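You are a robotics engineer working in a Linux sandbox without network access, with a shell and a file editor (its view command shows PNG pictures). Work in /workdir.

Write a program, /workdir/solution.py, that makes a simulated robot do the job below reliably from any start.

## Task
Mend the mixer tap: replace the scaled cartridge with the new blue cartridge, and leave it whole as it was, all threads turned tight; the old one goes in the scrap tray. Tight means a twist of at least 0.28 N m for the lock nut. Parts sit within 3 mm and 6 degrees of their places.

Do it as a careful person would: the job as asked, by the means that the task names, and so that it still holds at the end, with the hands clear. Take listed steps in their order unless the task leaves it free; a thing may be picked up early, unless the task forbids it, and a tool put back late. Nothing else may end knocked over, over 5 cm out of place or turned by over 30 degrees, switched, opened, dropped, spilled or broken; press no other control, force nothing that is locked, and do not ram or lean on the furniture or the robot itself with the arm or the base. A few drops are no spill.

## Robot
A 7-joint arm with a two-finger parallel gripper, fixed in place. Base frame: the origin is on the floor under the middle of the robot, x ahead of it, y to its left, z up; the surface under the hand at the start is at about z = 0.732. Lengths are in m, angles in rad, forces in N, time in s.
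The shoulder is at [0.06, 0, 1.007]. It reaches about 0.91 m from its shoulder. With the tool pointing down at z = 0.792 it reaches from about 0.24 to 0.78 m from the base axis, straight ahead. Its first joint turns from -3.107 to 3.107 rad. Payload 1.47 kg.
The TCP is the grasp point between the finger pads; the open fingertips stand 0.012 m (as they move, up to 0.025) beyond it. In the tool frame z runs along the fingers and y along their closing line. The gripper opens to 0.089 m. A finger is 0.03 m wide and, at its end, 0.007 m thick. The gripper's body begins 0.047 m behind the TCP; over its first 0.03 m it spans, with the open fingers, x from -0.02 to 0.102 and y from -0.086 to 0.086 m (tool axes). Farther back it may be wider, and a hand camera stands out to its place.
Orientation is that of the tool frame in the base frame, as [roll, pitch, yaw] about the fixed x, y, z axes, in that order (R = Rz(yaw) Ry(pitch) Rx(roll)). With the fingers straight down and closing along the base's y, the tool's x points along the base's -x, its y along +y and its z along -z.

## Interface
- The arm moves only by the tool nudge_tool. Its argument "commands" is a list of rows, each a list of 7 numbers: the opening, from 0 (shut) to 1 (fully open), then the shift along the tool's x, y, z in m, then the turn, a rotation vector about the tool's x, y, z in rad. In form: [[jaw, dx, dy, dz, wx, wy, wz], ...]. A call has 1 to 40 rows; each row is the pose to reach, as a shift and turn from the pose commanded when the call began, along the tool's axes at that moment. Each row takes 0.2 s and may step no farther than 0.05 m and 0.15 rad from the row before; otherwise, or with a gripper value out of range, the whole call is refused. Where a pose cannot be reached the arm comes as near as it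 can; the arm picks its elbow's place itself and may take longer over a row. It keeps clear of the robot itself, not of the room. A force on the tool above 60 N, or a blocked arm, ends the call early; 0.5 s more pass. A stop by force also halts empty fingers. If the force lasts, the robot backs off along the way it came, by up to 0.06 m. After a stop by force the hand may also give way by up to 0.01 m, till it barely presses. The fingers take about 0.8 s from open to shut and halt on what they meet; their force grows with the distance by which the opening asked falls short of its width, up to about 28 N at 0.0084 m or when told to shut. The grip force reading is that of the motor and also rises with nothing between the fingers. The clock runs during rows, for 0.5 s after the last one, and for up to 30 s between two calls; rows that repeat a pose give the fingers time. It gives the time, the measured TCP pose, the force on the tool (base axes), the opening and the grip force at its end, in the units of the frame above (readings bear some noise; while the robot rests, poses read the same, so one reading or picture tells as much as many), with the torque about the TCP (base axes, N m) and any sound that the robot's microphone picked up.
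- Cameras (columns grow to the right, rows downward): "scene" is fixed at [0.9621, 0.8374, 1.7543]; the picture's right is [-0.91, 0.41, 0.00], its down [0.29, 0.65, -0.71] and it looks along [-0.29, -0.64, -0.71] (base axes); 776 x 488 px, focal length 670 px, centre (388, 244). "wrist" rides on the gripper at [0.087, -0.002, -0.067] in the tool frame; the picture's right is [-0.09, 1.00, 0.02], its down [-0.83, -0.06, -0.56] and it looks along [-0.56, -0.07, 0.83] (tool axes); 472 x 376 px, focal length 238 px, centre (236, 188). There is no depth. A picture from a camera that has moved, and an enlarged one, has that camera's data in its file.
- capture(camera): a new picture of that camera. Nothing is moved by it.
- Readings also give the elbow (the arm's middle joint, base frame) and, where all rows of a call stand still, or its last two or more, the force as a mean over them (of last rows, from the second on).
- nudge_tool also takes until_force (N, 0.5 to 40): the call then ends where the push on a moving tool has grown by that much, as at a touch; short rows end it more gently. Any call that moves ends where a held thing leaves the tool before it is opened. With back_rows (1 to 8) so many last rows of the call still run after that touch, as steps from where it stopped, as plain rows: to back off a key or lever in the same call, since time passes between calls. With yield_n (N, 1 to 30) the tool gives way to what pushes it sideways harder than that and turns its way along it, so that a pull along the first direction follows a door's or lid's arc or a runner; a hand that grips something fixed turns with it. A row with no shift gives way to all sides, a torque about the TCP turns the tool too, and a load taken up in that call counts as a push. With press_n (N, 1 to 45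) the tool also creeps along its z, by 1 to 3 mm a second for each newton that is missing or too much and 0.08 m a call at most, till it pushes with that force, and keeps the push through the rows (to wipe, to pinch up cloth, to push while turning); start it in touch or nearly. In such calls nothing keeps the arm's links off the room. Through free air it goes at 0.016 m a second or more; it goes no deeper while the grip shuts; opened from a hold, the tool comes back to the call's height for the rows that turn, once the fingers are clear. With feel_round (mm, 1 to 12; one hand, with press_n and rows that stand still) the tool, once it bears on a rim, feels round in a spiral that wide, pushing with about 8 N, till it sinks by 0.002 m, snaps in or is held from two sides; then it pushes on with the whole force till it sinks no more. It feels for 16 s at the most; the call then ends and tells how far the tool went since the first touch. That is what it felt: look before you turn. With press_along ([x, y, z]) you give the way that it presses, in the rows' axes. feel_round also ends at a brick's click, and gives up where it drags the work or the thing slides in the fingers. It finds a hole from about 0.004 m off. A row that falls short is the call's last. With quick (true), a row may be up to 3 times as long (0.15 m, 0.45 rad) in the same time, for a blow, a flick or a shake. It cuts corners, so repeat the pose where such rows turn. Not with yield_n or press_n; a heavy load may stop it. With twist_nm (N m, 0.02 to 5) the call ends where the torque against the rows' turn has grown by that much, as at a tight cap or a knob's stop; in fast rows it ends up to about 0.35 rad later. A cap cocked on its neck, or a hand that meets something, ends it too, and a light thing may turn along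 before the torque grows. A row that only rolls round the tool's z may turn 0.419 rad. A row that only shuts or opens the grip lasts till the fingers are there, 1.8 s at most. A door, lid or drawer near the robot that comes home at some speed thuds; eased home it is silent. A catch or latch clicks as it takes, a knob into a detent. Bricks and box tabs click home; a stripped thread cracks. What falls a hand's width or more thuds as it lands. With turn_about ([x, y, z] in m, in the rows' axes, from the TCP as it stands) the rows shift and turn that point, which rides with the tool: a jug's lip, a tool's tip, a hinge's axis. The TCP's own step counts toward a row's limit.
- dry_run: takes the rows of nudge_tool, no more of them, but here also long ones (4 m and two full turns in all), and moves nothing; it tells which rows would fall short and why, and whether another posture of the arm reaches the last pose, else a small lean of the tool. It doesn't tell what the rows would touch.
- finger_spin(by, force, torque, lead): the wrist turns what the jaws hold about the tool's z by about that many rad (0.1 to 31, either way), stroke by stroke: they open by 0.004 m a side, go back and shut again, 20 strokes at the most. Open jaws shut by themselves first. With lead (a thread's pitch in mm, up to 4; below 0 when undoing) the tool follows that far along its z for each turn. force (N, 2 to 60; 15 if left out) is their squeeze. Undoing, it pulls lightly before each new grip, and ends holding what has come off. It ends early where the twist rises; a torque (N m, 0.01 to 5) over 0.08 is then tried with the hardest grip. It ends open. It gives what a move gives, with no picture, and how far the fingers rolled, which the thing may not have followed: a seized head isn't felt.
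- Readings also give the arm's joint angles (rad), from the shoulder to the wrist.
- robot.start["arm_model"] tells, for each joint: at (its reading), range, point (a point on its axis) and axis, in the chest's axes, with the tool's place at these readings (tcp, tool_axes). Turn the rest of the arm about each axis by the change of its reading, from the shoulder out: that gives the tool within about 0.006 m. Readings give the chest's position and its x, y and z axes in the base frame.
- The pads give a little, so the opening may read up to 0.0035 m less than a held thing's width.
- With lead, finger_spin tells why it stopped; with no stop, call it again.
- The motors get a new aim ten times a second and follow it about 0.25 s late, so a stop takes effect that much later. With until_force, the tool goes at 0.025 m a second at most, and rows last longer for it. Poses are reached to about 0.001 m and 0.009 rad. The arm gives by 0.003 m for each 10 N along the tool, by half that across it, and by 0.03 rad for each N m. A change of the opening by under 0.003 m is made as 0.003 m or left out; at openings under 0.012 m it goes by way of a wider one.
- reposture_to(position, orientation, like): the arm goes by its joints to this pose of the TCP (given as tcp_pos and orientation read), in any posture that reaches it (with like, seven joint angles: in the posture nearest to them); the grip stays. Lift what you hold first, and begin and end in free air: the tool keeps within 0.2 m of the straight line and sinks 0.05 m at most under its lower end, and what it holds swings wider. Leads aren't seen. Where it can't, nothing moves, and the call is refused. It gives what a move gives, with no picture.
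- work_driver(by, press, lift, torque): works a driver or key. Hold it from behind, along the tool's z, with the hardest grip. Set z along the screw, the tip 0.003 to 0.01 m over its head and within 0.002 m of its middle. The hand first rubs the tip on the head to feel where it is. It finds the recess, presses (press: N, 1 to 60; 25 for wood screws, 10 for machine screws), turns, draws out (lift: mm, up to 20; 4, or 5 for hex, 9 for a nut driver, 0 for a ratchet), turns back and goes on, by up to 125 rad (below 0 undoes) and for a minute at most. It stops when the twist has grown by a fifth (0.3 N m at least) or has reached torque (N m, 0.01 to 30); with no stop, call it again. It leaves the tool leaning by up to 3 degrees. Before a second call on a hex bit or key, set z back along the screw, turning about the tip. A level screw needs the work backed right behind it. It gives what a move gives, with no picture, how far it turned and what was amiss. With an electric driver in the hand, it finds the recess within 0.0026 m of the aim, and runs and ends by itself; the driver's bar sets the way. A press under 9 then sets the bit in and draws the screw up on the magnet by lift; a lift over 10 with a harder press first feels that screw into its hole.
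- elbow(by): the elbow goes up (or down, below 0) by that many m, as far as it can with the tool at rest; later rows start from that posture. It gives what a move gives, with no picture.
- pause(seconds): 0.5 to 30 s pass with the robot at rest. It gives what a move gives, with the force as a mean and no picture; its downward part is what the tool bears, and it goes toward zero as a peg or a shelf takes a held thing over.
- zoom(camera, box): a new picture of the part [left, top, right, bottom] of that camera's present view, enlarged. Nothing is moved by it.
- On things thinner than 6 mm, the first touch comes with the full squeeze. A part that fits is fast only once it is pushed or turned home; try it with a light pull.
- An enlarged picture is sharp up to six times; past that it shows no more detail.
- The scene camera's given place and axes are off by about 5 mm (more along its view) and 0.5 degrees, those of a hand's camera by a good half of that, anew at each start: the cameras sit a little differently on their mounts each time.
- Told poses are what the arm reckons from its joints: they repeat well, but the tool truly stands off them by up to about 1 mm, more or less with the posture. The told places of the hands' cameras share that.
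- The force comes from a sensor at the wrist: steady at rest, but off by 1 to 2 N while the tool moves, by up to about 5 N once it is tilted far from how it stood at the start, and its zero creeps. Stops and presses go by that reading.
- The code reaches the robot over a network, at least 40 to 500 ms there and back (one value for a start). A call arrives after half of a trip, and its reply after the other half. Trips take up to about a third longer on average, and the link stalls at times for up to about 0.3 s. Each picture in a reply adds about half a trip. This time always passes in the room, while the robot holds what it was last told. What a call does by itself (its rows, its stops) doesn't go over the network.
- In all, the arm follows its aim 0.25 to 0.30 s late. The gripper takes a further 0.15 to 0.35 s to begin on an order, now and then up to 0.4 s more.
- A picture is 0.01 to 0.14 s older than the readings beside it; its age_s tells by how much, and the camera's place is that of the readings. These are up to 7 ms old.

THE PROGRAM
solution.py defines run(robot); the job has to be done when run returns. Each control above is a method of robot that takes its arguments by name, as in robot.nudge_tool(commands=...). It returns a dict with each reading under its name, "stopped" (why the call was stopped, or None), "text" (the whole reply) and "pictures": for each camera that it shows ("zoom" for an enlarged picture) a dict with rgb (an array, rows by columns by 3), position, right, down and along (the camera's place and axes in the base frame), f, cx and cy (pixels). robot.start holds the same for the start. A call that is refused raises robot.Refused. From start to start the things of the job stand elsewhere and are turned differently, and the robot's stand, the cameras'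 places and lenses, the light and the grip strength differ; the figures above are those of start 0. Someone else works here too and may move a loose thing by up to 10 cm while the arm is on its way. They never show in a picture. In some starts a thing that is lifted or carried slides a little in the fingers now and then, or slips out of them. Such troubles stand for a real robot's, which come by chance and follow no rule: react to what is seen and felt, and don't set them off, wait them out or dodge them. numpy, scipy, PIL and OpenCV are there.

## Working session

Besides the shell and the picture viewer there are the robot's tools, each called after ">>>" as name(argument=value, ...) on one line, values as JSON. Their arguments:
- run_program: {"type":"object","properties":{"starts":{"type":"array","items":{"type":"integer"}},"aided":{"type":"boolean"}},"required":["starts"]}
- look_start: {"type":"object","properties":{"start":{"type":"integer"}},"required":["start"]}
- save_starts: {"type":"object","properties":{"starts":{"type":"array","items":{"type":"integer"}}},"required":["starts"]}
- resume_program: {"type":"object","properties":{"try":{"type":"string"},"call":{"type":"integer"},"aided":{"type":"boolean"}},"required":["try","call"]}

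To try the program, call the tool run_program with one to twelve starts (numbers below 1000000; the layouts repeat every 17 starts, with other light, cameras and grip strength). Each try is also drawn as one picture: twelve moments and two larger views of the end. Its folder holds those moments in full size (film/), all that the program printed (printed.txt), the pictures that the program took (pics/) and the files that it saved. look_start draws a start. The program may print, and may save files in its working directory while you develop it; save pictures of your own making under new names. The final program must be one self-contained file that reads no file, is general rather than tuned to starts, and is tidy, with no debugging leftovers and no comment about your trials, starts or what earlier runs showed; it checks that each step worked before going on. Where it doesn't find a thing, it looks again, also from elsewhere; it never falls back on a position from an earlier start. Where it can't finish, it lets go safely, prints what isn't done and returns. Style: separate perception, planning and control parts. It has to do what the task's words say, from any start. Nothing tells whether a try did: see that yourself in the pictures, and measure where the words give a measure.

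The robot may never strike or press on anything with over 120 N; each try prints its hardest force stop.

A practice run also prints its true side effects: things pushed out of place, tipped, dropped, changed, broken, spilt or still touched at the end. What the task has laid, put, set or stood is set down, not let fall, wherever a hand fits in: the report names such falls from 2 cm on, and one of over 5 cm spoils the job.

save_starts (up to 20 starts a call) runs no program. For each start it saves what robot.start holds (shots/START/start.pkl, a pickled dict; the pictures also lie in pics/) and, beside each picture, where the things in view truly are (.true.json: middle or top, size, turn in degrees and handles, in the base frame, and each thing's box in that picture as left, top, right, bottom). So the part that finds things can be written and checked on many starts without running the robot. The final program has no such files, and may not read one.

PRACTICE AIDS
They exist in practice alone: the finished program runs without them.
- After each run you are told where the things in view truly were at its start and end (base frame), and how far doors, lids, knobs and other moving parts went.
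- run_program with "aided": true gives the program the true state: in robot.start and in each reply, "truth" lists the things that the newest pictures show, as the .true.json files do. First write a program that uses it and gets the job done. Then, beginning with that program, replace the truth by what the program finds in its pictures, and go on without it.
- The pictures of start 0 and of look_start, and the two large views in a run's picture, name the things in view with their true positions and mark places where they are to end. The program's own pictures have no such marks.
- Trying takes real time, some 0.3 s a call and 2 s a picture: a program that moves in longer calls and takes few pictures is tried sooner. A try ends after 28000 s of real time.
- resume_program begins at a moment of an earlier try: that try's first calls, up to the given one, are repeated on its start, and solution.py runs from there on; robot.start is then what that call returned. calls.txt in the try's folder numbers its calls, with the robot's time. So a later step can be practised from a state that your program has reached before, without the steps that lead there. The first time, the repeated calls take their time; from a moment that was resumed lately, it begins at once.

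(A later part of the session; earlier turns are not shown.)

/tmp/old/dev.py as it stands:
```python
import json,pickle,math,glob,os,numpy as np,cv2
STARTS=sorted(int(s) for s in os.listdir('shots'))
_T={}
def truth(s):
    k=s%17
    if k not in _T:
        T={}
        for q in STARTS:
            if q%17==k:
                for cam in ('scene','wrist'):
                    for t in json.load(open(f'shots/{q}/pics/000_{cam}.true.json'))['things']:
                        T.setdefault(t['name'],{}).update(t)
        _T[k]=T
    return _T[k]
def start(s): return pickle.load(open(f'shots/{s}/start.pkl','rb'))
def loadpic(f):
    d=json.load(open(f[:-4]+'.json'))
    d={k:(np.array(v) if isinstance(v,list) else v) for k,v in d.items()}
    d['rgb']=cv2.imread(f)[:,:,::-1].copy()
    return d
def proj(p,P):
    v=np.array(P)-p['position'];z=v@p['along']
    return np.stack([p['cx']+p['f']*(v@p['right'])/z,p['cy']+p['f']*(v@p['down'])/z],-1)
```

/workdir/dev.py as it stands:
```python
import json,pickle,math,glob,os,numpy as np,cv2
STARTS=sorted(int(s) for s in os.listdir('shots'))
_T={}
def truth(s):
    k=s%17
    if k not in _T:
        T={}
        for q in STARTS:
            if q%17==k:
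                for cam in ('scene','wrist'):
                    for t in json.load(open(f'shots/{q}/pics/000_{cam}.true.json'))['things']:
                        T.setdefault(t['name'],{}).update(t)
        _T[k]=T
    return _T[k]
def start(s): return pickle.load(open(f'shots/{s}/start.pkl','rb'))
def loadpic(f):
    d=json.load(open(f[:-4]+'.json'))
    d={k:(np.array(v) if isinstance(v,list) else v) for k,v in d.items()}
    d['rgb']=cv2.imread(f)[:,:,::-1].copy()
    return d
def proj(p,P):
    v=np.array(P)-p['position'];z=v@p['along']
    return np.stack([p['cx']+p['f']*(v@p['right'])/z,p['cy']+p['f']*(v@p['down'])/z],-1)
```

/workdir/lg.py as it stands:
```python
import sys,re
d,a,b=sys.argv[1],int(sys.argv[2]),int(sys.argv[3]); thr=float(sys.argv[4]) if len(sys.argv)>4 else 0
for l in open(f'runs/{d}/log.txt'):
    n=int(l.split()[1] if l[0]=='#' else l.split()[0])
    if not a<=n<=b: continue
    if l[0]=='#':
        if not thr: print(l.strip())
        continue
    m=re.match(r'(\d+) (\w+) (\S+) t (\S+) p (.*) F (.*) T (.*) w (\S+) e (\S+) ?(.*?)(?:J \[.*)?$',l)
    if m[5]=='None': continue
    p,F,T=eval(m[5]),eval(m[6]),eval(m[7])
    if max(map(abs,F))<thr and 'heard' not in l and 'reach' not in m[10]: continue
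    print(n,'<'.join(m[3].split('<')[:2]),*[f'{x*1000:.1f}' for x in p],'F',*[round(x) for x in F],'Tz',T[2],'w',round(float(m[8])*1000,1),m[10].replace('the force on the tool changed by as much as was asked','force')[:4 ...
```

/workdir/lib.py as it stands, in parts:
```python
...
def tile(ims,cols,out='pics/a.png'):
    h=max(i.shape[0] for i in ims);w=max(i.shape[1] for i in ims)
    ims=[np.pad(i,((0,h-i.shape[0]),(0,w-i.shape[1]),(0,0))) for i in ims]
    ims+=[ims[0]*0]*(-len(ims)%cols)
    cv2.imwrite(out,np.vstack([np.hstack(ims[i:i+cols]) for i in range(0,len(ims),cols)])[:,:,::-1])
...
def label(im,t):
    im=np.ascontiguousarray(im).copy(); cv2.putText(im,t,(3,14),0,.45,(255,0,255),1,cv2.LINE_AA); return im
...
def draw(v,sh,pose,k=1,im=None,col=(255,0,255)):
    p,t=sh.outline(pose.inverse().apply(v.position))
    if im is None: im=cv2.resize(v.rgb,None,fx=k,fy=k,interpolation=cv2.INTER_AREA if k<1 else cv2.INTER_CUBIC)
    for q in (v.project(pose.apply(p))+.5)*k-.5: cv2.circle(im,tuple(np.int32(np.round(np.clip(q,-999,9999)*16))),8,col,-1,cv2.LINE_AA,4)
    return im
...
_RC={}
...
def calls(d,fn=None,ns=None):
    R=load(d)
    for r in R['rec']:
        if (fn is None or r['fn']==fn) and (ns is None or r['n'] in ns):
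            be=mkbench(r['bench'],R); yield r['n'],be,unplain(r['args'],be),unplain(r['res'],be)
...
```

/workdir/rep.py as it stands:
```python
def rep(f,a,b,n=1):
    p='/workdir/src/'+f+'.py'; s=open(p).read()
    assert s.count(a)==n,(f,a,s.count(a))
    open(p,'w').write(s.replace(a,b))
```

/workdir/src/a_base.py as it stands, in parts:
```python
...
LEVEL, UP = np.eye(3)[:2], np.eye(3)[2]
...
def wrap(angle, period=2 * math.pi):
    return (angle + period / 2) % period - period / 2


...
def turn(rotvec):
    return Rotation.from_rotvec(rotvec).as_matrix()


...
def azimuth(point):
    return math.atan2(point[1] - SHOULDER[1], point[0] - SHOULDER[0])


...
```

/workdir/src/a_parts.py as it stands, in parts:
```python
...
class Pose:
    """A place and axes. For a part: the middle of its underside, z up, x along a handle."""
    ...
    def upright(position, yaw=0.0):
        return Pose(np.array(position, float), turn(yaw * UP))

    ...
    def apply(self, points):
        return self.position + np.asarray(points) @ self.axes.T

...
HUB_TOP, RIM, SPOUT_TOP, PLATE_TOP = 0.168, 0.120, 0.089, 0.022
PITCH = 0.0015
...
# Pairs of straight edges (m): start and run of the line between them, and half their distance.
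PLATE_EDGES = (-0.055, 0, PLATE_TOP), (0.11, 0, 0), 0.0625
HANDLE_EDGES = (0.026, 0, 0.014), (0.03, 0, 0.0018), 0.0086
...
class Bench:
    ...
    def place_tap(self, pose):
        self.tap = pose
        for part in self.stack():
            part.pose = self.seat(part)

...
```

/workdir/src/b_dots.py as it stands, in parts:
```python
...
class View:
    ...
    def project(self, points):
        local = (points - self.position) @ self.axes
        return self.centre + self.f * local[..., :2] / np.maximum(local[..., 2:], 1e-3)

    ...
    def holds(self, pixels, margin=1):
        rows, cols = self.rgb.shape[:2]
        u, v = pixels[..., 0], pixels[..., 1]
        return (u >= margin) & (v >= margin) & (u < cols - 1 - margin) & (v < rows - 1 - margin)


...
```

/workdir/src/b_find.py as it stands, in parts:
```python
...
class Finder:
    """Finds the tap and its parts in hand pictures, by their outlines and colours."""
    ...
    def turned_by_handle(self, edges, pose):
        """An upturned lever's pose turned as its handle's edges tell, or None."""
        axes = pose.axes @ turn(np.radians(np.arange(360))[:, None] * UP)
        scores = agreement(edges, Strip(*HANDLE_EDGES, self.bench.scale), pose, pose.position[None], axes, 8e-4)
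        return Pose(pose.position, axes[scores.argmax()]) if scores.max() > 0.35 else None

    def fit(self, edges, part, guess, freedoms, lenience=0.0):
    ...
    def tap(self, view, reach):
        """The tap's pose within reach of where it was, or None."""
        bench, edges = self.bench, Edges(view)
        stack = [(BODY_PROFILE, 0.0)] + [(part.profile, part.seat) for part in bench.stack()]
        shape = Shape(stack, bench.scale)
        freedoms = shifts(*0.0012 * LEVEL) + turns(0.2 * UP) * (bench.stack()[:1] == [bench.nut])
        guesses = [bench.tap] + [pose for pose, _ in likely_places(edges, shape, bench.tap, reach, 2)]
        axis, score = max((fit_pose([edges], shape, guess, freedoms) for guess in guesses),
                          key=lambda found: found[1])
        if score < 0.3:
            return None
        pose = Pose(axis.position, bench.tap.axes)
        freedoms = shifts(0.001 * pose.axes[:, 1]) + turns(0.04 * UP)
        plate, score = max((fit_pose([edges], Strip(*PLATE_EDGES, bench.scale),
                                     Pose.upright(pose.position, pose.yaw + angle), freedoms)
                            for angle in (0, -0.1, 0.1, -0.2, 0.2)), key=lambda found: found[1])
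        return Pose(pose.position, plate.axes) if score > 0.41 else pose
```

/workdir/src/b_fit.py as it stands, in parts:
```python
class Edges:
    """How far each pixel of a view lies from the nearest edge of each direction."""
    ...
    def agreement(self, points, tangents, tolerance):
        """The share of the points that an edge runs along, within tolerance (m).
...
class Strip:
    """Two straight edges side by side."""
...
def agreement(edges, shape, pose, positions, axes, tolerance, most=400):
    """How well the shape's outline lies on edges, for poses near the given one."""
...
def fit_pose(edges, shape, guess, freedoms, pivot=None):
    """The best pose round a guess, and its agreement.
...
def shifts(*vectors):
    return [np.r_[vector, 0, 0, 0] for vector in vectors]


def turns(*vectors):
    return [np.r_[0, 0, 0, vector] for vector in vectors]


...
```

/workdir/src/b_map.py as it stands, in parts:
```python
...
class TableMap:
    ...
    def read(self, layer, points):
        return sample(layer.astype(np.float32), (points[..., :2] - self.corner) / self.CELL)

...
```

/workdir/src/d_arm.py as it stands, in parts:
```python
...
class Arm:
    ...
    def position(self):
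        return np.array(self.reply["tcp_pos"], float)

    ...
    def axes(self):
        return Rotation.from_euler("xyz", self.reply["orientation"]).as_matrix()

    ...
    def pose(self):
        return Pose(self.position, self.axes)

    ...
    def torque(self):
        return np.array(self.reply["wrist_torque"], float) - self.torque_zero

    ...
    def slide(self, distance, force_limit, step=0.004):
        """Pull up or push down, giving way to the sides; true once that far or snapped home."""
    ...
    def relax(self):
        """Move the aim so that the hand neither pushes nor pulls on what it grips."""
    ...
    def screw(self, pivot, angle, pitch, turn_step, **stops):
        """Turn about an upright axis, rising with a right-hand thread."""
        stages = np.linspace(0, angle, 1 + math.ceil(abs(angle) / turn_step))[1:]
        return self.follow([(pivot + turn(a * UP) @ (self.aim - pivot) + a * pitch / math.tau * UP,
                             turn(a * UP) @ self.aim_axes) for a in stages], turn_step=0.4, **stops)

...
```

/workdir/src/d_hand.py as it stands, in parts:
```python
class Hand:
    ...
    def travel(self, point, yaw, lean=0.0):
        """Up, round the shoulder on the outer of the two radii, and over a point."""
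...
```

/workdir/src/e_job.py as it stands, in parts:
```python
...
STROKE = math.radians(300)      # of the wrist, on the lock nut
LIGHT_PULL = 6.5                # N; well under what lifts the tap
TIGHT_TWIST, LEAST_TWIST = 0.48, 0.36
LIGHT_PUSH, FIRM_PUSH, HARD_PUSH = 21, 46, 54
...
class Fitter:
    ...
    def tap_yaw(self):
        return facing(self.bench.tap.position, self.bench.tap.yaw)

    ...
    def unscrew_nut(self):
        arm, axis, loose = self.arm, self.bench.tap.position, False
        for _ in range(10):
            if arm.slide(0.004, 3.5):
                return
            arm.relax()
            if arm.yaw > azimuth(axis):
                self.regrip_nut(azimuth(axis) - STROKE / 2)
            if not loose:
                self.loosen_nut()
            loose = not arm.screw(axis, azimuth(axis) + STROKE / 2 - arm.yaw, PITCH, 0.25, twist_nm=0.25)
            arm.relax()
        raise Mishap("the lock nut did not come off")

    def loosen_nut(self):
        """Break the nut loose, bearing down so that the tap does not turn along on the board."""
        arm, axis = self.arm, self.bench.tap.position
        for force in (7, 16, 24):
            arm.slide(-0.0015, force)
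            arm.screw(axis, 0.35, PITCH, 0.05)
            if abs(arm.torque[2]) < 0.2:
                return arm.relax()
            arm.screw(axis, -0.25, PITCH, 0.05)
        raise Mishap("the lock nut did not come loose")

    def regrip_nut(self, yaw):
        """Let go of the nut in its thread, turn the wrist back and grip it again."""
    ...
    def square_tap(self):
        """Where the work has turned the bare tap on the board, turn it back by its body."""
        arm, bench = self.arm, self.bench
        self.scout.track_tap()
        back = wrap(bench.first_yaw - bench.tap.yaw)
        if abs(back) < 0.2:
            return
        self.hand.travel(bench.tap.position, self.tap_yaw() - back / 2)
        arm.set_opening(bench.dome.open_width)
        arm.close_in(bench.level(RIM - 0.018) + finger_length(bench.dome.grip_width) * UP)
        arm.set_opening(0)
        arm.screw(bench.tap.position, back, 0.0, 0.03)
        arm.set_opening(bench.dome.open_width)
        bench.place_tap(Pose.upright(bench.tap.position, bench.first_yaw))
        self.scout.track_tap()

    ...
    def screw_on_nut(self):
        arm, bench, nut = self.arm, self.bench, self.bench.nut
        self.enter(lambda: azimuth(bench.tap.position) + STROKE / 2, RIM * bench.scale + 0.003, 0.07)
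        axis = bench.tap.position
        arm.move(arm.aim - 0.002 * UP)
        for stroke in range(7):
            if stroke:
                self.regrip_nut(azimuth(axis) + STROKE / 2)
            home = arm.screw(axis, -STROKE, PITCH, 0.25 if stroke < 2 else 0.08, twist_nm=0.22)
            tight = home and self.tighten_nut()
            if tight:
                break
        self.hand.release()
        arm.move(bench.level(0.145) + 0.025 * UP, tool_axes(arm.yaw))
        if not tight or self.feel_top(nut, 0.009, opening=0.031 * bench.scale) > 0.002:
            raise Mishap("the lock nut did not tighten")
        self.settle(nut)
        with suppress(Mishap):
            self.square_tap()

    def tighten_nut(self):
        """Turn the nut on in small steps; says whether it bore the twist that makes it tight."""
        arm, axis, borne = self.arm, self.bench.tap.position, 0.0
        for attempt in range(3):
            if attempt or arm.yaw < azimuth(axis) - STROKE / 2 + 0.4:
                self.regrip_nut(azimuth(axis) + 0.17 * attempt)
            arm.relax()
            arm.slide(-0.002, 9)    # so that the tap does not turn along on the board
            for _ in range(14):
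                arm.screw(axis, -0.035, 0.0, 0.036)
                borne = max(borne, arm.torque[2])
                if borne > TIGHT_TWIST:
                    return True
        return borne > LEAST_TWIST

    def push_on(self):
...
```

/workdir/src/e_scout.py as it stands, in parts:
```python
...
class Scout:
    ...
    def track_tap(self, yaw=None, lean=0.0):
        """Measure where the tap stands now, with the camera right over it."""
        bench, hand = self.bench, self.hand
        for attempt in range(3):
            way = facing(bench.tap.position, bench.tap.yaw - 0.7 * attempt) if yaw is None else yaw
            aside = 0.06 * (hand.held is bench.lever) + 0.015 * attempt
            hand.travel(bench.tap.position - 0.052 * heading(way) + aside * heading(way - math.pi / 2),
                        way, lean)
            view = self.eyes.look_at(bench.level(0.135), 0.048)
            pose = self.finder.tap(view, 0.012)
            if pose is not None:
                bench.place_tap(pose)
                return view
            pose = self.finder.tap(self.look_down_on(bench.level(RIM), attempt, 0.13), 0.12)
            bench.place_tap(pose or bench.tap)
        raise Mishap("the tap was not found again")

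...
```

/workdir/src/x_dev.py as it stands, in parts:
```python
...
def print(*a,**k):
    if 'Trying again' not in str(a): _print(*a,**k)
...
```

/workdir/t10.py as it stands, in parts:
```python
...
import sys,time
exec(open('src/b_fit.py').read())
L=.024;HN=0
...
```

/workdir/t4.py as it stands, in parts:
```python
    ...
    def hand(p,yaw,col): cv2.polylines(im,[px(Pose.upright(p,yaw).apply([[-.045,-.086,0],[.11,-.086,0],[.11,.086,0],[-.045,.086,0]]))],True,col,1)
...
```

```bash
cd /workdir && python3 lg.py 067_start425 572 715 | cut -c1-130
```

```text
572 touch<feel_top 649.0 89.6 937.1 F 0 0 -1 Tz -0.01 w 0.0  
# 572 TOP new cartridge -0.0196
# 572 STATE 5
# 572 approach nut [-30.   0.   0.]
573 rise<travel 648.8 89.4 949.4 F 0 0 0 Tz -0.02 w 0.0  
574 sweep<travel 654.7 42.0 949.8 F 0 1 -1 Tz 0.0 w 0.0  
575 sweep<travel 545.0 34.7 948.9 F 1 0 0 Tz 0.0 w 0.0  
576 set_opening<reach_for 544.4 33.9 949.0 F 0 0 0 Tz -0.01 w 53.1  
# 577 resting nut 543.7 34.4 741.3 tilt 0.1 yaw 131.8 sc 76 TRUE [0.545, 0.034, 0.752] tilt 0
578 descend<reach_for 543.6 34.4 949.0 F 1 0 0 Tz -0.01 w 53.1  
579 feel<descend 543.7 34.0 797.2 F 0 1 0 Tz -0.01 w 53.1  
# 580 resting nut 544.6 33.8 741.3 tilt 0.2 yaw 132.1 sc 83 TRUE [0.545, 0.034, 0.752] tilt 0
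581 feel<reach_for 544.9 34.5 774.3 F 0 0 0 Tz 0.0 w 53.1  
# 582 resting nut 544.3 34.1 741.0 tilt 0.1 yaw 131.6 sc 80 TRUE [0.545, 0.034, 0.752] tilt 0
583 set_opening<grip 544.9 34.3 774.6 F 0 0 0 Tz 0.0 w 41.3  
584 slide<take 544.6 34.2 778.2 F 0 0 -1 Tz -0.01 w 41.3  
585 slide<take 546.0 34.3 782.5 F 0 0 -1 Tz -0.01 w 41.3  
586 rise<take 544.4 34.6 956.9 F 1 0 -2 Tz -0.01 w 41.3  
# 587 in_hand nut -0.7 0.0 33.5 tilt 179.5 yaw -157.3 sc 76 TRUE [0.544, 0.035, 0.934] tilt 0
588 sweep<travel 659.8 42.2 957.5 F 1 0 -1 Tz -0.01 w 41.3  
589 sweep<travel 660.6 38.3 957.5 F 0 0 -1 Tz -0.01 w 40.6  
# 590 tap  649.9 89.3 741.2 tilt 0.0 yaw 103.2 sc 57 59
591 sweep<travel 650.1 88.9 956.8 F 0 0 -2 Tz 0.01 w 40.6  
# 592 in_hand nut -0.4 0.0 33.4 tilt 179.7 yaw -154.3 sc 74 TRUE [0.652, 0.089, 0.934] tilt 0
593 bring<enter 649.6 89.6 957.3 F 0 0 -1 Tz -0.01 w 40.6  
594 close_in<bring 650.3 89.3 921.2 F 0 0 -1 Tz 0.01 w 40.6  
595 close_in<bring 648.9 89.4 914.9 F 0 0 -1 Tz 0.0 w 40.6  
# 596 in_hand nut -0.4 -0.0 33.4 tilt 179.7 yaw -154.2 sc 66 TRUE [0.651, 0.089, 0.892] tilt 0
597 feel<enter 648.7 89.6 893.6 F 0 0 0 Tz 0.01 w 40.6 stopped in row 12: force; the commanded 
# 597 CONTACT nut [-0.8734  0.0691  5.3362] 0.2559
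598 screw_on_nut<transfer 648.7 89.6 893.6 F -2 0 3 Tz 0.02 w 40.6  
599 screw<screw_on_nut 651.3 89.1 893.0 F -1 0 3 Tz 0.02 w 40.6  
600 screw<screw_on_nut 649.5 88.4 892.2 F -1 0 3 Tz 0.03 w 40.6  
601 set_opening<release 649.5 88.4 892.2 F 0 0 0 Tz -0.01 w 53.1  
602 regrip_nut<screw_on_nut 650.1 89.3 894.5 F 0 0 0 Tz -0.01 w 53.1  
603 screw<regrip_nut 649.2 89.9 894.8 F 0 0 0 Tz -0.01 w 53.1  
604 screw<regrip_nut 650.1 89.5 894.5 F 0 0 0 Tz -0.01 w 53.1  
605 close_in<regrip_nut 650.3 89.5 895.8 F 0 0 0 Tz 0.0 w 53.1  
606 close_in<regrip_nut 649.7 89.9 889.2 F 0 0 0 Tz 0.0 w 53.1  
607 set_opening<grip 649.7 89.6 889.1 F 0 0 0 Tz -0.01 w 40.6  
608 screw<screw_on_nut 650.6 89.2 888.4 F 2 0 0 Tz -0.03 w 40.6  
609 screw<screw_on_nut 649.4 88.8 888.0 F 1 0 0 Tz 0.02 w 40.6  
610 set_opening<release 649.5 88.8 888.0 F 0 0 0 Tz 0.0 w 53.1  
611 regrip_nut<screw_on_nut 650.3 89.4 895.5 F 0 0 0 Tz 0.0 w 53.1  
612 screw<regrip_nut 650.0 89.2 895.8 F 1 0 0 Tz 0.0 w 53.1  
613 screw<regrip_nut 649.8 88.9 895.2 F 0 0 0 Tz -0.01 w 53.1  
614 close_in<regrip_nut 649.9 89.6 895.3 F 0 0 -1 Tz 0.0 w 53.1  
615 close_in<regrip_nut 650.0 89.6 889.3 F 0 0 0 Tz 0.0 w 53.1  
616 set_opening<grip 650.0 89.6 889.5 F 1 0 0 Tz -0.02 w 40.6  
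617 screw<screw_on_nut 649.5 89.5 888.5 F 0 1 0 Tz -0.02 w 40.6  
618 screw<screw_on_nut 650.0 89.5 888.2 F 0 1 0 Tz 0.03 w 40.6  
619 set_opening<release 650.0 89.5 888.2 F 0 0 0 Tz 0.0 w 52.8  
620 regrip_nut<screw_on_nut 649.6 89.6 895.5 F 0 0 0 Tz 0.0 w 53.1  
621 screw<regrip_nut 650.1 89.6 895.6 F 1 0 0 Tz 0.0 w 53.1  
622 screw<regrip_nut 649.7 89.1 895.1 F 0 0 -1 Tz -0.01 w 53.1  
623 close_in<regrip_nut 649.9 89.8 895.2 F 0 0 -1 Tz -0.02 w 53.1  
624 close_in<regrip_nut 650.2 89.0 889.2 F 0 0 -1 Tz -0.01 w 53.1  
625 set_opening<grip 650.3 89.1 889.2 F 1 0 -1 Tz 0.0 w 40.6  
626 screw<screw_on_nut 649.6 90.1 888.6 F 0 0 1 Tz 0.07 w 40.6  
627 screw<screw_on_nut 650.9 89.3 888.5 F 0 1 2 Tz 0.26 w 40.3  
628 set_opening<release 650.2 89.2 888.0 F 1 0 0 Tz -0.01 w 52.8  
629 regrip_nut<screw_on_nut 650.2 89.4 895.4 F 0 0 0 Tz -0.01 w 52.8  
630 screw<regrip_nut 649.8 89.3 895.4 F 0 0 0 Tz -0.02 w 52.8  
631 screw<regrip_nut 650.7 89.8 895.8 F 0 0 0 Tz -0.01 w 52.8  
632 close_in<regrip_nut 650.5 89.5 895.6 F 0 0 0 Tz -0.01 w 52.8  
633 close_in<regrip_nut 648.7 88.8 888.6 F 0 0 0 Tz -0.01 w 52.8  
634 set_opening<grip 648.8 89.3 889.0 F 0 0 -1 Tz 0.0 w 40.6  
635 screw<screw_on_nut 648.9 89.6 889.0 F 0 0 0 Tz -0.23 w 40.3 stopped in row 5: the torque grew by the
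636 slide<tighten_nut 649.0 89.6 888.9 F -2 0 6 Tz -0.18 w 40.3  
637 slide<tighten_nut 649.0 89.7 888.9 F -1 0 8 Tz -0.11 w 40.3  
638 slide<tighten_nut 649.0 89.7 888.9 F 1 0 8 Tz -0.07 w 40.3  
639 slide<tighten_nut 649.0 89.6 888.8 F 1 1 9 Tz -0.03 w 40.3  
640 screw<tighten_nut 649.0 89.7 888.8 F 0 -1 10 Tz 0.41 w 40.3  
641 screw<tighten_nut 649.4 90.2 888.9 F 2 1 9 Tz 0.39 w 40.3  
642 screw<tighten_nut 649.1 89.5 888.8 F 0 0 9 Tz 0.35 w 40.3  
643 screw<tighten_nut 649.2 89.9 888.8 F -1 0 10 Tz 0.36 w 40.3  
644 screw<tighten_nut 649.1 90.5 888.9 F 2 0 9 Tz 0.37 w 40.3  
645 screw<tighten_nut 648.6 90.2 888.8 F 0 -1 9 Tz 0.42 w 40.3  
646 screw<tighten_nut 649.2 91.0 888.9 F 1 1 8 Tz 0.33 w 40.3  
647 screw<tighten_nut 649.0 90.7 888.9 F 1 0 9 Tz 0.37 w 40.3  
648 screw<tighten_nut 648.8 90.6 888.9 F 1 1 9 Tz 0.39 w 40.3  
649 screw<tighten_nut 649.1 91.1 888.9 F 0 0 9 Tz 0.39 w 40.3  
650 screw<tighten_nut 649.4 91.1 888.9 F -1 0 10 Tz 0.37 w 40.3  
651 screw<tighten_nut 649.1 91.1 888.9 F 0 0 9 Tz 0.35 w 40.3  
652 screw<tighten_nut 649.2 91.9 889.0 F 0 0 9 Tz 0.41 w 40.3  
653 screw<tighten_nut 649.7 92.3 888.8 F 1 0 8 Tz 0.37 w 40.3  
654 set_opening<release 649.6 92.3 888.9 F 0 0 -1 Tz -0.02 w 54.1  
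655 regrip_nut<tighten_nut 647.8 88.3 888.5 F 0 0 -1 Tz -0.01 w 54.1  
656 screw<regrip_nut 648.1 89.0 888.8 F 1 0 0 Tz -0.03 w 54.1  
657 close_in<regrip_nut 649.1 89.0 892.7 F 0 0 -1 Tz -0.02 w 54.1  
658 close_in<regrip_nut 649.6 89.9 886.9 F 1 0 0 Tz 0.0 w 54.1  
659 set_opening<grip 649.8 90.0 887.7 F 0 3 0 Tz -0.02 w 41.3  
660 relax<regrip_nut 649.8 89.9 887.7 F 0 1 0 Tz -0.1 w 41.3  
661 slide<tighten_nut 649.9 89.9 887.7 F -2 0 6 Tz -0.06 w 41.3  
662 slide<tighten_nut 649.8 89.9 887.6 F -1 -1 7 Tz 0.11 w 41.3  
663 slide<tighten_nut 649.8 89.9 887.6 F -1 0 10 Tz -0.03 w 41.3  
664 screw<tighten_nut 650.2 90.4 887.6 F -1 0 10 Tz 0.42 w 41.3  
665 screw<tighten_nut 649.6 90.4 887.6 F 1 0 9 Tz 0.36 w 41.3  
666 screw<tighten_nut 650.1 91.3 887.3 F 1 0 8 Tz 0.43 w 41.3  
667 screw<tighten_nut 649.9 91.5 887.2 F 0 0 9 Tz 0.43 w 41.3  
668 screw<tighten_nut 649.8 91.7 887.2 F 0 0 9 Tz 0.44 w 41.3  
669 screw<tighten_nut 649.8 91.7 887.2 F 1 1 9 Tz 0.45 w 41.3  
670 screw<tighten_nut 649.7 91.6 887.2 F 0 0 9 Tz 0.29 w 41.3  
671 screw<tighten_nut 649.1 91.6 887.5 F 0 0 8 Tz 0.22 w 41.3  
672 screw<tighten_nut 649.5 91.3 887.4 F 1 0 7 Tz 0.4 w 41.3  
673 screw<tighten_nut 649.1 91.6 887.4 F 0 0 8 Tz 0.41 w 41.3  
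674 screw<tighten_nut 649.6 91.2 887.5 F 0 0 8 Tz 0.33 w 41.3  
675 screw<tighten_nut 649.7 91.4 887.5 F 0 0 8 Tz 0.37 w 41.3  
676 screw<tighten_nut 649.6 91.0 887.4 F 0 0 8 Tz 0.39 w 41.3  
677 screw<tighten_nut 649.7 91.4 887.4 F 1 0 8 Tz 0.41 w 41.3  
678 set_opening<release 649.7 91.4 887.4 F 0 0 0 Tz -0.02 w 53.8  
679 regrip_nut<tighten_nut 648.4 88.8 892.1 F 0 0 0 Tz -0.01 w 53.8  
680 screw<regrip_nut 648.3 89.2 892.0 F 0 0 0 Tz -0.02 w 53.8  
681 close_in<regrip_nut 649.4 89.7 893.0 F 0 0 -1 Tz -0.01 w 53.8  
682 close_in<regrip_nut 649.6 89.3 888.1 F 0 0 -1 Tz -0.01 w 53.8  
683 set_opening<grip 649.5 89.9 888.5 F 1 1 -1 Tz -0.02 w 40.3  
684 slide<tighten_nut 650.5 89.5 888.3 F -3 1 6 Tz -0.05 w 40.3  
685 slide<tighten_nut 650.5 89.5 888.3 F 2 1 7 Tz 0.01 w 40.3  
686 slide<tighten_nut 650.4 89.5 888.3 F -1 1 9 Tz -0.01 w 40.3  
687 screw<tighten_nut 650.8 89.5 888.3 F -1 0 9 Tz 0.36 w 40.3  
688 screw<tighten_nut 650.8 89.9 888.2 F 0 0 8 Tz 0.35 w 40.3  
689 screw<tighten_nut 651.4 90.2 888.1 F 2 1 8 Tz 0.35 w 40.3  
690 screw<tighten_nut 650.9 90.2 888.1 F 0 0 8 Tz 0.34 w 40.3  
691 screw<tighten_nut 651.1 89.9 888.1 F 0 1 8 Tz 0.24 w 40.3  
692 screw<tighten_nut 651.0 90.4 888.1 F 0 1 8 Tz 0.33 w 40.3  
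693 screw<tighten_nut 650.6 89.7 888.1 F 0 1 8 Tz 0.28 w 40.3  
694 screw<tighten_nut 650.7 89.6 888.1 F 0 0 8 Tz 0.34 w 40.3  
695 screw<tighten_nut 650.6 90.1 888.1 F 0 0 9 Tz 0.32 w 40.3  
696 screw<tighten_nut 651.0 89.3 888.0 F 0 0 8 Tz 0.43 w 40.3  
697 screw<tighten_nut 651.0 89.7 888.0 F 1 0 8 Tz 0.41 w 40.3  
698 screw<tighten_nut 650.9 90.6 888.2 F -1 0 9 Tz 0.25 w 40.3  
699 screw<tighten_nut 651.3 89.4 888.1 F 0 0 8 Tz 0.43 w 40.3  
700 screw<tighten_nut 651.3 89.3 888.1 F 0 0 8 Tz 0.4 w 40.3  
# 700 TWIST 0.41
701 set_opening<release 651.3 89.3 888.1 F 0 1 0 Tz -0.01 w 53.8  
702 screw_on_nut<transfer 649.0 89.2 907.5 F 1 0 -1 Tz -0.01 w 53.8  
703 feel_top<screw_on_nut 649.2 89.2 907.7 F 0 0 -1 Tz -0.01 w 53.8  
704 set_opening<touch 649.1 89.2 907.7 F 0 0 0 Tz -0.01 w 30.7  
705 close_in<touch 648.6 89.2 913.3 F 1 0 0 Tz 0.0 w 30.7  
706 close_in<touch 650.8 89.6 907.5 F 0 0 0 Tz -0.01 w 30.7  
707 feel<touch 650.4 89.5 900.0 F 0 0 1 Tz 0.01 w 30.7 stopped in row 7: force; the commanded p
708 touch<feel_top 649.9 89.6 912.1 F 0 0 0 Tz -0.01 w 30.7  
# 708 TOP nut 0.2924
709 rise<travel 650.5 89.2 949.9 F 0 0 0 Tz -0.01 w 30.7  
710 sweep<travel 662.0 39.1 949.0 F 1 0 -1 Tz -0.01 w 30.7  
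# 711 tap  653.4 89.9 741.2 tilt 0.0 yaw 103.2 sc 54 11
# 711 STATE 6
# 711 approach dome [0. 0. 0.]
712 sweep<travel 556.9 357.6 950.0 F 1 0 0 Tz -0.01 w 30.7  
713 set_opening<reach_for 556.5 358.3 949.8 F 0 0 0 Tz -0.01 w 63.7  
# 714 resting dome 556.1 358.6 740.7 tilt 0.3 yaw -147.2 sc 81 TRUE [0.557, 0.359, 0.753] tilt 0
715 descend<reach_for 556.5 358.3 949.8 F 0 0 0 Tz -0.01 w 63.7  
```

```bash
cd /workdir && cat > t40.py <<'E'
from lib import *
ims=[]
for d,ns in (('067_start425',(590,711)),('067_start423',None),('067_start429',None)):
    for k,(n,be,(v,reach),res) in enumerate(calls(d,'tap',ns)):
        if ns is None and k not in (1,3): continue
        e=Edges(v); st=Strip(*PLATE_EDGES,be.scale)
        ax=res.axes@turn(np.radians(np.arange(-180,180))[:,None]*UP)
        s=agreement([e],st,res,res.position[None],ax,1e-3)
        print(d,n,be.scale,s.argmax()-180,s.max(),np.sort(s)[-30])
        p=Pose(res.position,ax[s.argmax()]) if n==711 else res
        for flip in (0,math.pi):
            q=p*Pose.upright(np.zeros(3),flip)
            print([ '%.0f'%(100*agreement([e],Strip((0.035,0,SPOUT_TOP),(0.04,0,0),w,be.scale),q,q.position[None],q.axes[None],3e-4)[0]) for w in np.arange(0.010,0.016,0.0005)])
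        ims.append(label(draw(v,st,p),f'{d} {n}'))
tile(ims,3)
E
python3 t40.py
```

```text
067_start425 590 0.9973852352422433 -180 0.7639325095791988 0.2002908797571764
['2', '8', '8', '10', '5', '14', '5', '7', '10', '8', '1', '0']
['3', '1', '1', '0', '0', '1', '2', '1', '0', '0', '0', '1']
067_start425 711 0.9973852352422433 -67 0.3646824091038794 0.14566147286086067
['0', '0', '0', '0', '0', '0', '0', '0', '0', '0', '0', '0']
['18', '16', '27', '33', '15', '9', '12', '37', '25', '31', '24', '29']
067_start423 46 0.8946084649749155 1 0.7975468669213035 0.31280741640391657
['7', '8', '6', '11', '7', '11', '3', '2', '9', '19', '7', '10']
['5', '7', '8', '6', '5', '3', '2', '7', '12', '7', '6', '4']
067_start423 140 0.8946084649749155 -179 0.8094514665454899 0.32671225126493625
['4', '8', '17', '17', '14', '20', '9', '10', '27', '6', '8', '6']
['1', '3', '4', '2', '2', '4', '3', '1', '1', '3', '7', '3']
067_start429 46 0.8898252255345245 -180 0.8622949430148129 0.30992827763794717
['9', '9', '6', '12', '4', '6', '15', '5', '4', '6', '15', '3']
['5', '1', '0', '0', '0', '0', '0', '0', '0', '0', '0', '0']
067_start429 106 0.8898252255345245 -180 0.8358366023007981 0.31198333858033583
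['12', '8', '4', '23', '22', '5', '18', '28', '6', '4', '12', '9']
['0', '0', '0', '0', '0', '0', '0', '0', '0', '0', '0', '0']
```

View /workdir/pics/a.png

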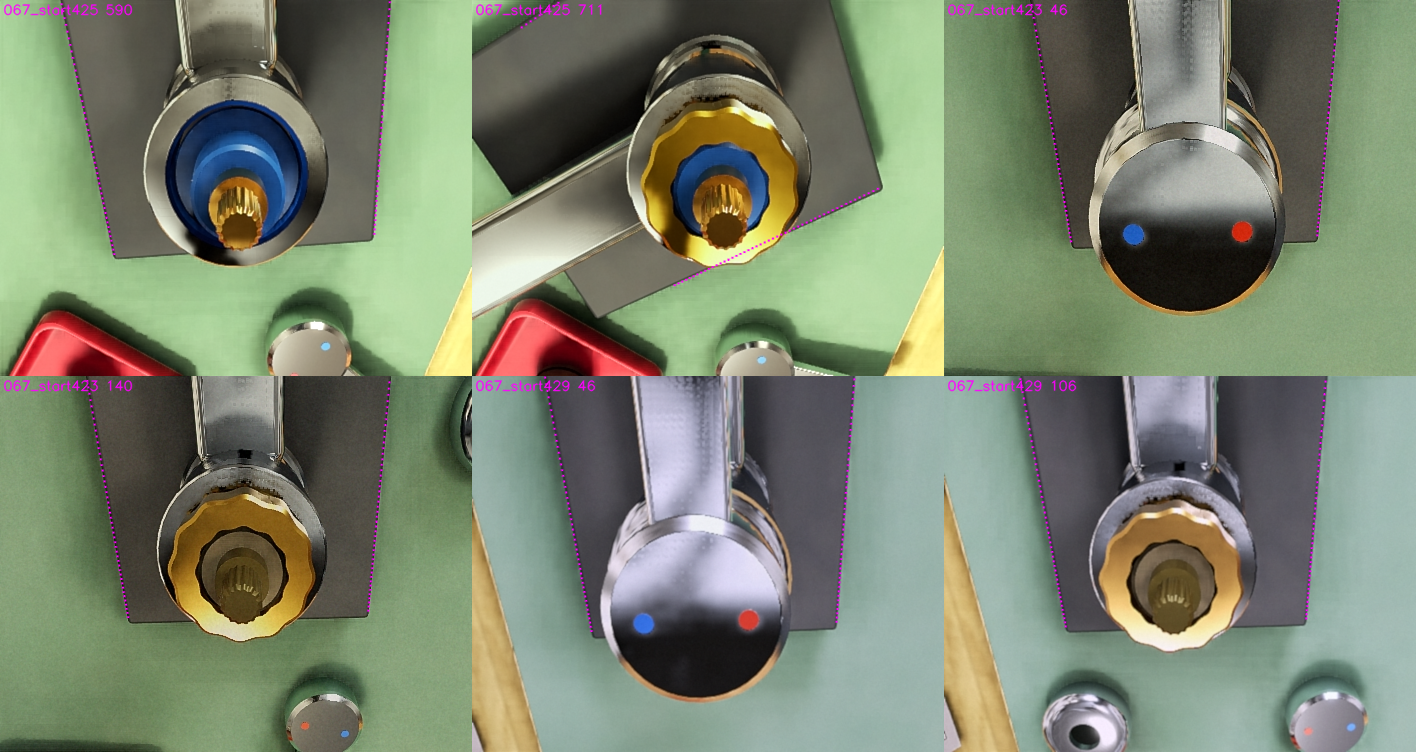

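```bash
cd /workdir && cat > t41.py <<'E'
from lib import *
import glob,sys,lib
rows=[]
for d in sorted(glob.glob('runs/06[0-7]*'))[-40:]:
    d=d[5:]
    if not os.path.exists(f'runs/{d}/rec.pkl'): continue
    for n,be,(v,reach),res in calls(d,'tap'):
        if res is None: continue
        e=Edges(v); st=Strip((-0.056,0,PLATE_TOP),(0.156,0,0),0.0625,be.scale)
        an=np.radians(np.arange(-180,180))
        ax=res.axes@turn(an[:,None]*UP)
        s=agreement([e],st,res,res.position[None],ax,1e-3)
        near=s[abs(an)<0.1].max(); flip=s[abs(an)>2.9].max(); other=s[(abs(an)>0.25)&(abs(an)<2.9)].max()
        rows.append((near,flip,other,d,n,reach))
    lib._RC.clear()
a=np.array([r[:3] for r in rows]); print(len(a)); print(np.percentile(a,[0,1,5,50,95,100],axis=0))
print(np.percentile(a[:,0]-a[:,1],[0,1,5,50,95,100]))
for r in sorted(rows)[:12]: print(np.round(r[:3],2),*r[3:])
for r in rows:
    if r[5]>0.1: print('wide',np.round(r[:3],2),*r[3:])
E
time python3 t41.py
```

```text
81
[[0.0435 0.0746 0.0871]
 [0.0448 0.0791 0.0892]
 [0.0864 0.114  0.0957]
 [0.5616 0.5669 0.1339]
 [0.6074 0.6126 0.2761]
 [0.634  0.6391 0.4488]]
[-0.1011 -0.0791 -0.0276 -0.005   0.0292  0.1784]
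[0.04 0.12 0.28] 067_start425 848 0.012
[0.05 0.08 0.38] 067_start425 711 0.012
[0.05 0.07 0.4 ] 067_start425 772 0.012
[0.08 0.09 0.45] 067_start425 801 0.012
[0.09 0.11 0.31] 067_start425 727 0.012
[0.1  0.1  0.15] 067_start428 613 0.012
[0.15 0.16 0.11] 067_start422 753 0.012
[0.23 0.25 0.21] 067_start426 616 0.012
[0.27 0.27 0.12] 067_start429 498 0.012
[0.41 0.51 0.17] 067_start421 707 0.012
[0.45 0.38 0.21] 067_start428 415 0.012
[0.46 0.4  0.14] 067_start426 457 0.012
real	0m4.020s
user	0m4.114s
sys	0m0.152s
```

```bash
cd /workdir && cat > t42.py <<'E'
from lib import *
import glob,sys,lib
rows=[];cl=[]
an=np.radians(np.arange(-180,180))
for d in sorted(glob.glob('runs/0[456]*'))[::-1]:
    d=d[5:]
    if not os.path.exists(f'runs/{d}/rec.pkl') or '425' in d: continue
    try:
      for n,be,a,res in calls(d,'candidates'):
        v=a[0]
        if not v.holds(v.project(be.tap.apply(np.array([[-.06,-.06,.02],[.09,-.06,.02],[.09,.06,.02],[-.06,.06,.02],[0,0,.15]])))).all(): continue
        res=Finder(be).tap(v,0.03)
        if res is None: print('none',d,n); continue
        e=Edges(v); st=Strip((-0.056,0,PLATE_TOP),(0.156,0,0),0.0625,be.scale)
        s=agreement([e],st,res,res.position[None],be.tap.axes@turn(an[:,None]*UP),1.5e-3)
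        near=s[abs(an)<0.1].max(); flip=s[abs(an)>2.9].max(); other=s[(abs(an)>0.25)&(abs(an)<2.9)].max()
        p,sc=fit_pose([e],st,res,shifts(0.001*res.axes[:,1])+turns(0.04*UP))
        rows.append((near,flip,other,sc,d,n))
      if len(cl)<500:
       for n,be,(v,reach),res in calls(d,'tap'):
        if res is None: continue
        e=Edges(v); st=Strip((-0.056,0,PLATE_TOP),(0.156,0,0),0.0625,be.scale)
        ax=be.tap.axes@turn(an[:,None]*UP)
        s=agreement([e],st,res,res.position[None],ax,1.5e-3)
        k=np.argmax(s+0.06*np.cos(an)); g=Pose(res.position,ax[k])
        p,sc=fit_pose([e],st,g,shifts(0.001*g.axes[:,1])+turns(0.03*UP))
        cl.append((np.degrees(an[k]),np.degrees(wrap(p.yaw-res.yaw)),sc,d,n))
    except Exception as ex: print(d,ex)
    lib._RC.clear()
    if len(rows)>60: break
a=np.array([r[:4] for r in rows]); print(len(a)); print(np.percentile(a,[0,1,5,50,95,100],axis=0))
print(np.percentile(a[:,0]-a[:,1],[0,1,5,50,95,100]))
a=np.array([r[:3] for r in cl]); print(len(a)); print(np.percentile(a,[0,1,5,50,95,99,100],axis=0))
for r in cl:
    if abs(r[1])>0.7 or r[2]<0.3: print(np.round(r[:3],2),*r[3:])
E
time python3 t42.py
```

```text
none 065_start418 176
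none 065_start418 222
none 065_start418 232
none 065_start418 246
none 065_start418 344
none 052_start351 217
47
[[0.492  0.3226 0.149  0.5538]
 [0.4939 0.3295 0.162  0.5561]
 [0.5724 0.3667 0.1828 0.5624]
 [0.7277 0.531  0.2184 0.6448]
 [0.8257 0.6363 0.3097 0.7701]
 [0.8963 0.6636 0.3461 0.7913]]
[0.139  0.1404 0.1478 0.1887 0.2348 0.2438]
465
[[-24.      -2.3304   0.099 ]
 [ -1.      -1.0819   0.118 ]
 [ -1.      -0.4686   0.1816]
 [  0.       0.0077   0.4483]
 [  1.       0.533    0.5189]
 [  3.       1.6495   0.5869]
 [179.     179.8068   0.7864]]
[ 1.   -0.13  0.23] 067_start429 498
[88.   88.79  0.12] 067_start428 613
[ 0.   -0.77  0.18] 067_start426 616
[ 2.   -0.17  0.15] 067_start422 753
[179.   179.81   0.53] 067_start421 707
[-1.   -0.37  0.15] 059_start420 581
[ 4.   -0.17  0.12] 059_start416 510
[2.   0.08 0.11] 059_start415 743
[-1.   -0.3   0.27] 052_start353 491
[3.   3.19 0.14] 052_start352 549
[ 0.   -2.33  0.2 ] 052_start351 565
[0.   0.71 0.46] 052_start350 428
[1.   0.38 0.1 ] 052_start350 447
[ 1.   -0.02  0.15] 052_start349 549
[4.   0.14 0.18] 052_start348 464
[3.   3.78 0.12] 052_start347 470
[ 2.   -0.05  0.2 ] 052_start346 505
[-1.    0.25  0.17] 052_start345 466
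[0.   0.82 0.46] 052_start344 109
[1.   0.07 0.22] 052_start344 464
[2.   1.06 0.15] 052_start341 508
[-1.   -0.17  0.12] 048_start340 501
[-1.   -2.05  0.23] 048_start339 744
[ 2.   -0.29  0.11] 048_start335 513
[0.   0.71 0.38] 048_start333 294
[1.   0.21 0.18] 047_start331 469
[-2.   -0.8   0.16] 043_start332 481
[-24.    -1.21   0.79] 043_start331 489
[ 1.   -0.73  0.42] 043_start331 510
[ 1.   -0.21  0.28] 043_start331 596
[ 2.   -1.18  0.13] 043_start330 472
[1.   0.66 0.15] 043_start329 466
[ 0.   -0.82  0.42] 043_start328 46
[0.   0.98 0.44] 043_start328 272
[ 1.   -0.13  0.17] 043_start328 495
[0.   0.85 0.39] 043_start327 75
[ 0.   -1.03  0.43] 043_start327 335
[-1.   -0.22  0.16] 043_start327 517
[ 0.   -0.19  0.16] 043_start326 463
[2.   2.69 0.17] 043_start324 460
[2.   0.34 0.1 ] 043_start323 453
[-1.    0.35  0.22] 043_start322 493
[0.   0.79 0.44] 043_start321 111
[1.   0.07 0.22] 043_start321 468
[ 2.   -1.34  0.16] 043_start320 521
real	1m5.428s
user	1m4.560s
sys	0m1.346s
```

```bash
cd /workdir && cp -r src src_bak_067 && python3 - <<'E'
from rep import rep
rep('a_parts','PLATE_EDGES = (-0.055, 0, PLATE_TOP), (0.11, 0, 0), 0.0625','PLATE_EDGES = (-0.056, 0, PLATE_TOP), (0.156, 0, 0), 0.0625')
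s=open('src/b_fit.py').read()
s+='''

def best_turn(edges, strip, pose, tolerance, inertia=0.0):
    """A pose turned about its axis so that a strip agrees best, and that agreement."""
    angles = np.radians(np.arange(360))
    axes = pose.axes @ turn(angles[:, None] * UP)
    scores = agreement(edges, strip, pose, pose.position[None], axes, tolerance)
    best = np.argmax(scores + inertia * np.cos(angles))
    return Pose(pose.position, axes[best]), scores[best]
'''
open('src/b_fit.py','w').write(s)
rep('b_find','''        axes = pose.axes @ turn(np.radians(np.arange(360))[:, None] * UP)
        scores = agreement(edges, Strip(*HANDLE_EDGES, self.bench.scale), pose, pose.position[None], axes, 8e-4)
        return Pose(pose.position, axes[scores.argmax()]) if scores.max() > 0.35 else None
''','''        pose, score = best_turn(edges, Strip(*HANDLE_EDGES, self.bench.scale), pose, 0.0008)
        return pose if score > 0.35 else None
''')
rep('b_find','''        pose = Pose(axis.position, bench.tap.axes)
        freedoms = shifts(0.001 * pose.axes[:, 1]) + turns(0.04 * UP)
        plate, score = max((fit_pose([edges], Strip(*PLATE_EDGES, bench.scale),
                                     Pose.upright(pose.position, pose.yaw + angle), freedoms)
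                            for angle in (0, -0.1, 0.1, -0.2, 0.2)), key=lambda found: found[1])
        return Pose(pose.position, plate.axes) if score > 0.41 else pose
''','''        pose, sides = Pose(axis.position, bench.tap.axes), Strip(*PLATE_EDGES, bench.scale)
        plate, _ = best_turn([edges], sides, pose, 0.0015, inertia=0.06)
        plate, score = fit_pose([edges], sides, plate, shifts(0.001 * plate.axes[:, 1]) + turns(0.03 * UP))
        return Pose(pose.position, plate.axes) if score > 0.28 else pose
''')
rep('e_scout','''            if pose is not None:
                bench.place_tap(pose)
                return view''','''            if pose is not None and abs(wrap(pose.yaw - bench.tap.yaw)) < 0.6:
                bench.place_tap(pose)
                return view''')
rep('e_job','''TIGHT_TWIST, LEAST_TWIST = 0.48, 0.36''','''FREE_TWIST, LEAST_TWIST, TIGHT_TWIST = 0.14, 0.36, 0.48''')
rep('e_job','''            loose = not arm.screw(axis, azimuth(axis) + STROKE / 2 - arm.yaw, PITCH, 0.25, twist_nm=0.25)
''','''            loose = self.run_nut(azimuth(axis) + STROKE / 2 - arm.yaw, 0.25)
''')
rep('e_job','''            if abs(arm.torque[2]) < 0.2:''','''            if abs(arm.torque[2]) < FREE_TWIST:''')
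rep('e_job','''    def loosen_nut(self):''','''    def run_nut(self, angle, pace):
        """Turn the nut along its thread while it runs freely; says whether it did so all the way."""
        arm, count = self.arm, math.ceil(abs(angle) / 1.4)
        return not any(arm.screw(self.bench.tap.position, angle / count, PITCH, pace, twist_nm=FREE_TWIST)
                       or abs(arm.torque[2]) > FREE_TWIST for _ in range(count))

    def loosen_nut(self):''')
rep('e_job','''            home = arm.screw(axis, -STROKE, PITCH, 0.25 if stroke < 2 else 0.08, twist_nm=0.22)
            tight = home and self.tighten_nut()
''','''            tight = not self.run_nut(-STROKE, 0.25 if stroke < 2 else 0.08) and self.tighten_nut()
''')
rep('e_job','''        arm, axis, borne = self.arm, self.bench.tap.position, 0.0
        for attempt in range(3):
            if attempt or arm.yaw < azimuth(axis) - STROKE / 2 + 0.4:
                self.regrip_nut(azimuth(axis) + 0.17 * attempt)
            arm.relax()
            arm.slide(-0.002, 9)    # so that the tap does not turn along on the board
            for _ in range(14):
                arm.screw(axis, -0.035, 0.0, 0.036)
                borne = max(borne, arm.torque[2])
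                if borne > TIGHT_TWIST:
                    return True
        return borne > LEAST_TWIST
''','''        arm, axis, firm_steps = self.arm, self.bench.tap.position, 0
        for attempt, force in enumerate((9, 14, 20)):
            if attempt or arm.yaw < azimuth(axis) - STROKE / 2 + 0.4:
                self.regrip_nut(azimuth(axis) + 0.17 * attempt)
            arm.relax()
            arm.slide(-0.002, force)    # so that the tap does not turn along on the board
            for _ in range(12):
                arm.screw(axis, -0.035, 0.0, 0.036)
                firm_steps += arm.torque[2] > LEAST_TWIST
                if arm.torque[2] > TIGHT_TWIST or firm_steps > 3:
                    return True
        return firm_steps > 0
''')
rep('e_job','self.hand.travel(bench.tap.position, self.tap_yaw() - back / 2)','self.hand.travel(bench.tap.position, azimuth(bench.tap.position) - back / 2)')
E
grep -h "screw<unscrew_nut\|screw<loosen\|screw<screw_on" runs/05[29]*/log.txt runs/04*/log.txt | python3 -c "
import sys,re,collections,numpy as np
D=collections.defaultdict(list)
for l in sys.stdin:
    m=re.search(r' T (\[.*?\])',l); D[(l.split()[2].split('<')[1],'stopped' in l)].append(eval(m[1])[2])
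for k,v in D.items(): print(k,len(v),np.percentile(v,[0,1,5,50,95,99,100]).round(2))
"; python3 mkres.py 067_start425:5:1
```

```text
('loosen_nut', False) 33 [-0.06 -0.05 -0.04 -0.03 -0.01  0.01  0.02]
('unscrew_nut', False) 248 [-0.06 -0.05 -0.04  0.    0.03  0.04  0.05]
('screw_on_nut', False) 194 [-0.03 -0.02 -0.01  0.02  0.05  0.06  0.07]
('screw_on_nut', True) 29 [-0.44 -0.43 -0.39 -0.29 -0.16 -0.08 -0.05]
067_start425 call 572
```

>>> resume_program(try="067_start425", call=572, aided=true)

```text
start 425: the program ran to its end; ended at 1410 s after 115 calls; force stops 0; side effects: none; picture: runs/068_start425/film.png
truly, at the start (base frame, m): blue cartridge middle [0.641, 0.292, 0.785], turned -80.0 degrees; cover dome middle [0.646, 0.092, 0.873], turned -165.0 degrees; tap lever middle [0.637, 0.126, 0.899], turned -165.0 degrees; scrap tray top [0.588, -0.082, 0.746], turned 64.0 degrees; mixer tap leaflet middle [0.377, 0.151, 0.865], turned 91.0 degrees
truly, at the end (base frame, m): blue cartridge middle [0.653, 0.089, 0.86], turned 6.0 degrees; lock nut middle [0.653, 0.09, 0.866], turned -3.0 degrees; cover dome middle [0.556, 0.359, 0.753], turned -11.0 degrees; tap lever middle [0.74, -0.04, 0.755], turned 60.0 degrees; scaled cartridge middle [0.588, -0.082, 0.788], turned -98.0 degrees; scrap tray top [0.588, -0.082, 0.746], turned 64.0 degrees; mixer tap middle [0.644, 0.121, 0.802], turned -165.0 degrees; green work board middle [0.647, 0.132, 0.737], turned 89.0 degrees; scrap tray middle [0.588, -0.082, 0.752], turned 64.0 degrees; mixer tap leaflet middle [0.377, 0.151, 0.865], turned 91.0 degrees
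Stopped: test over. Not done: screw the lock nut tight.
```

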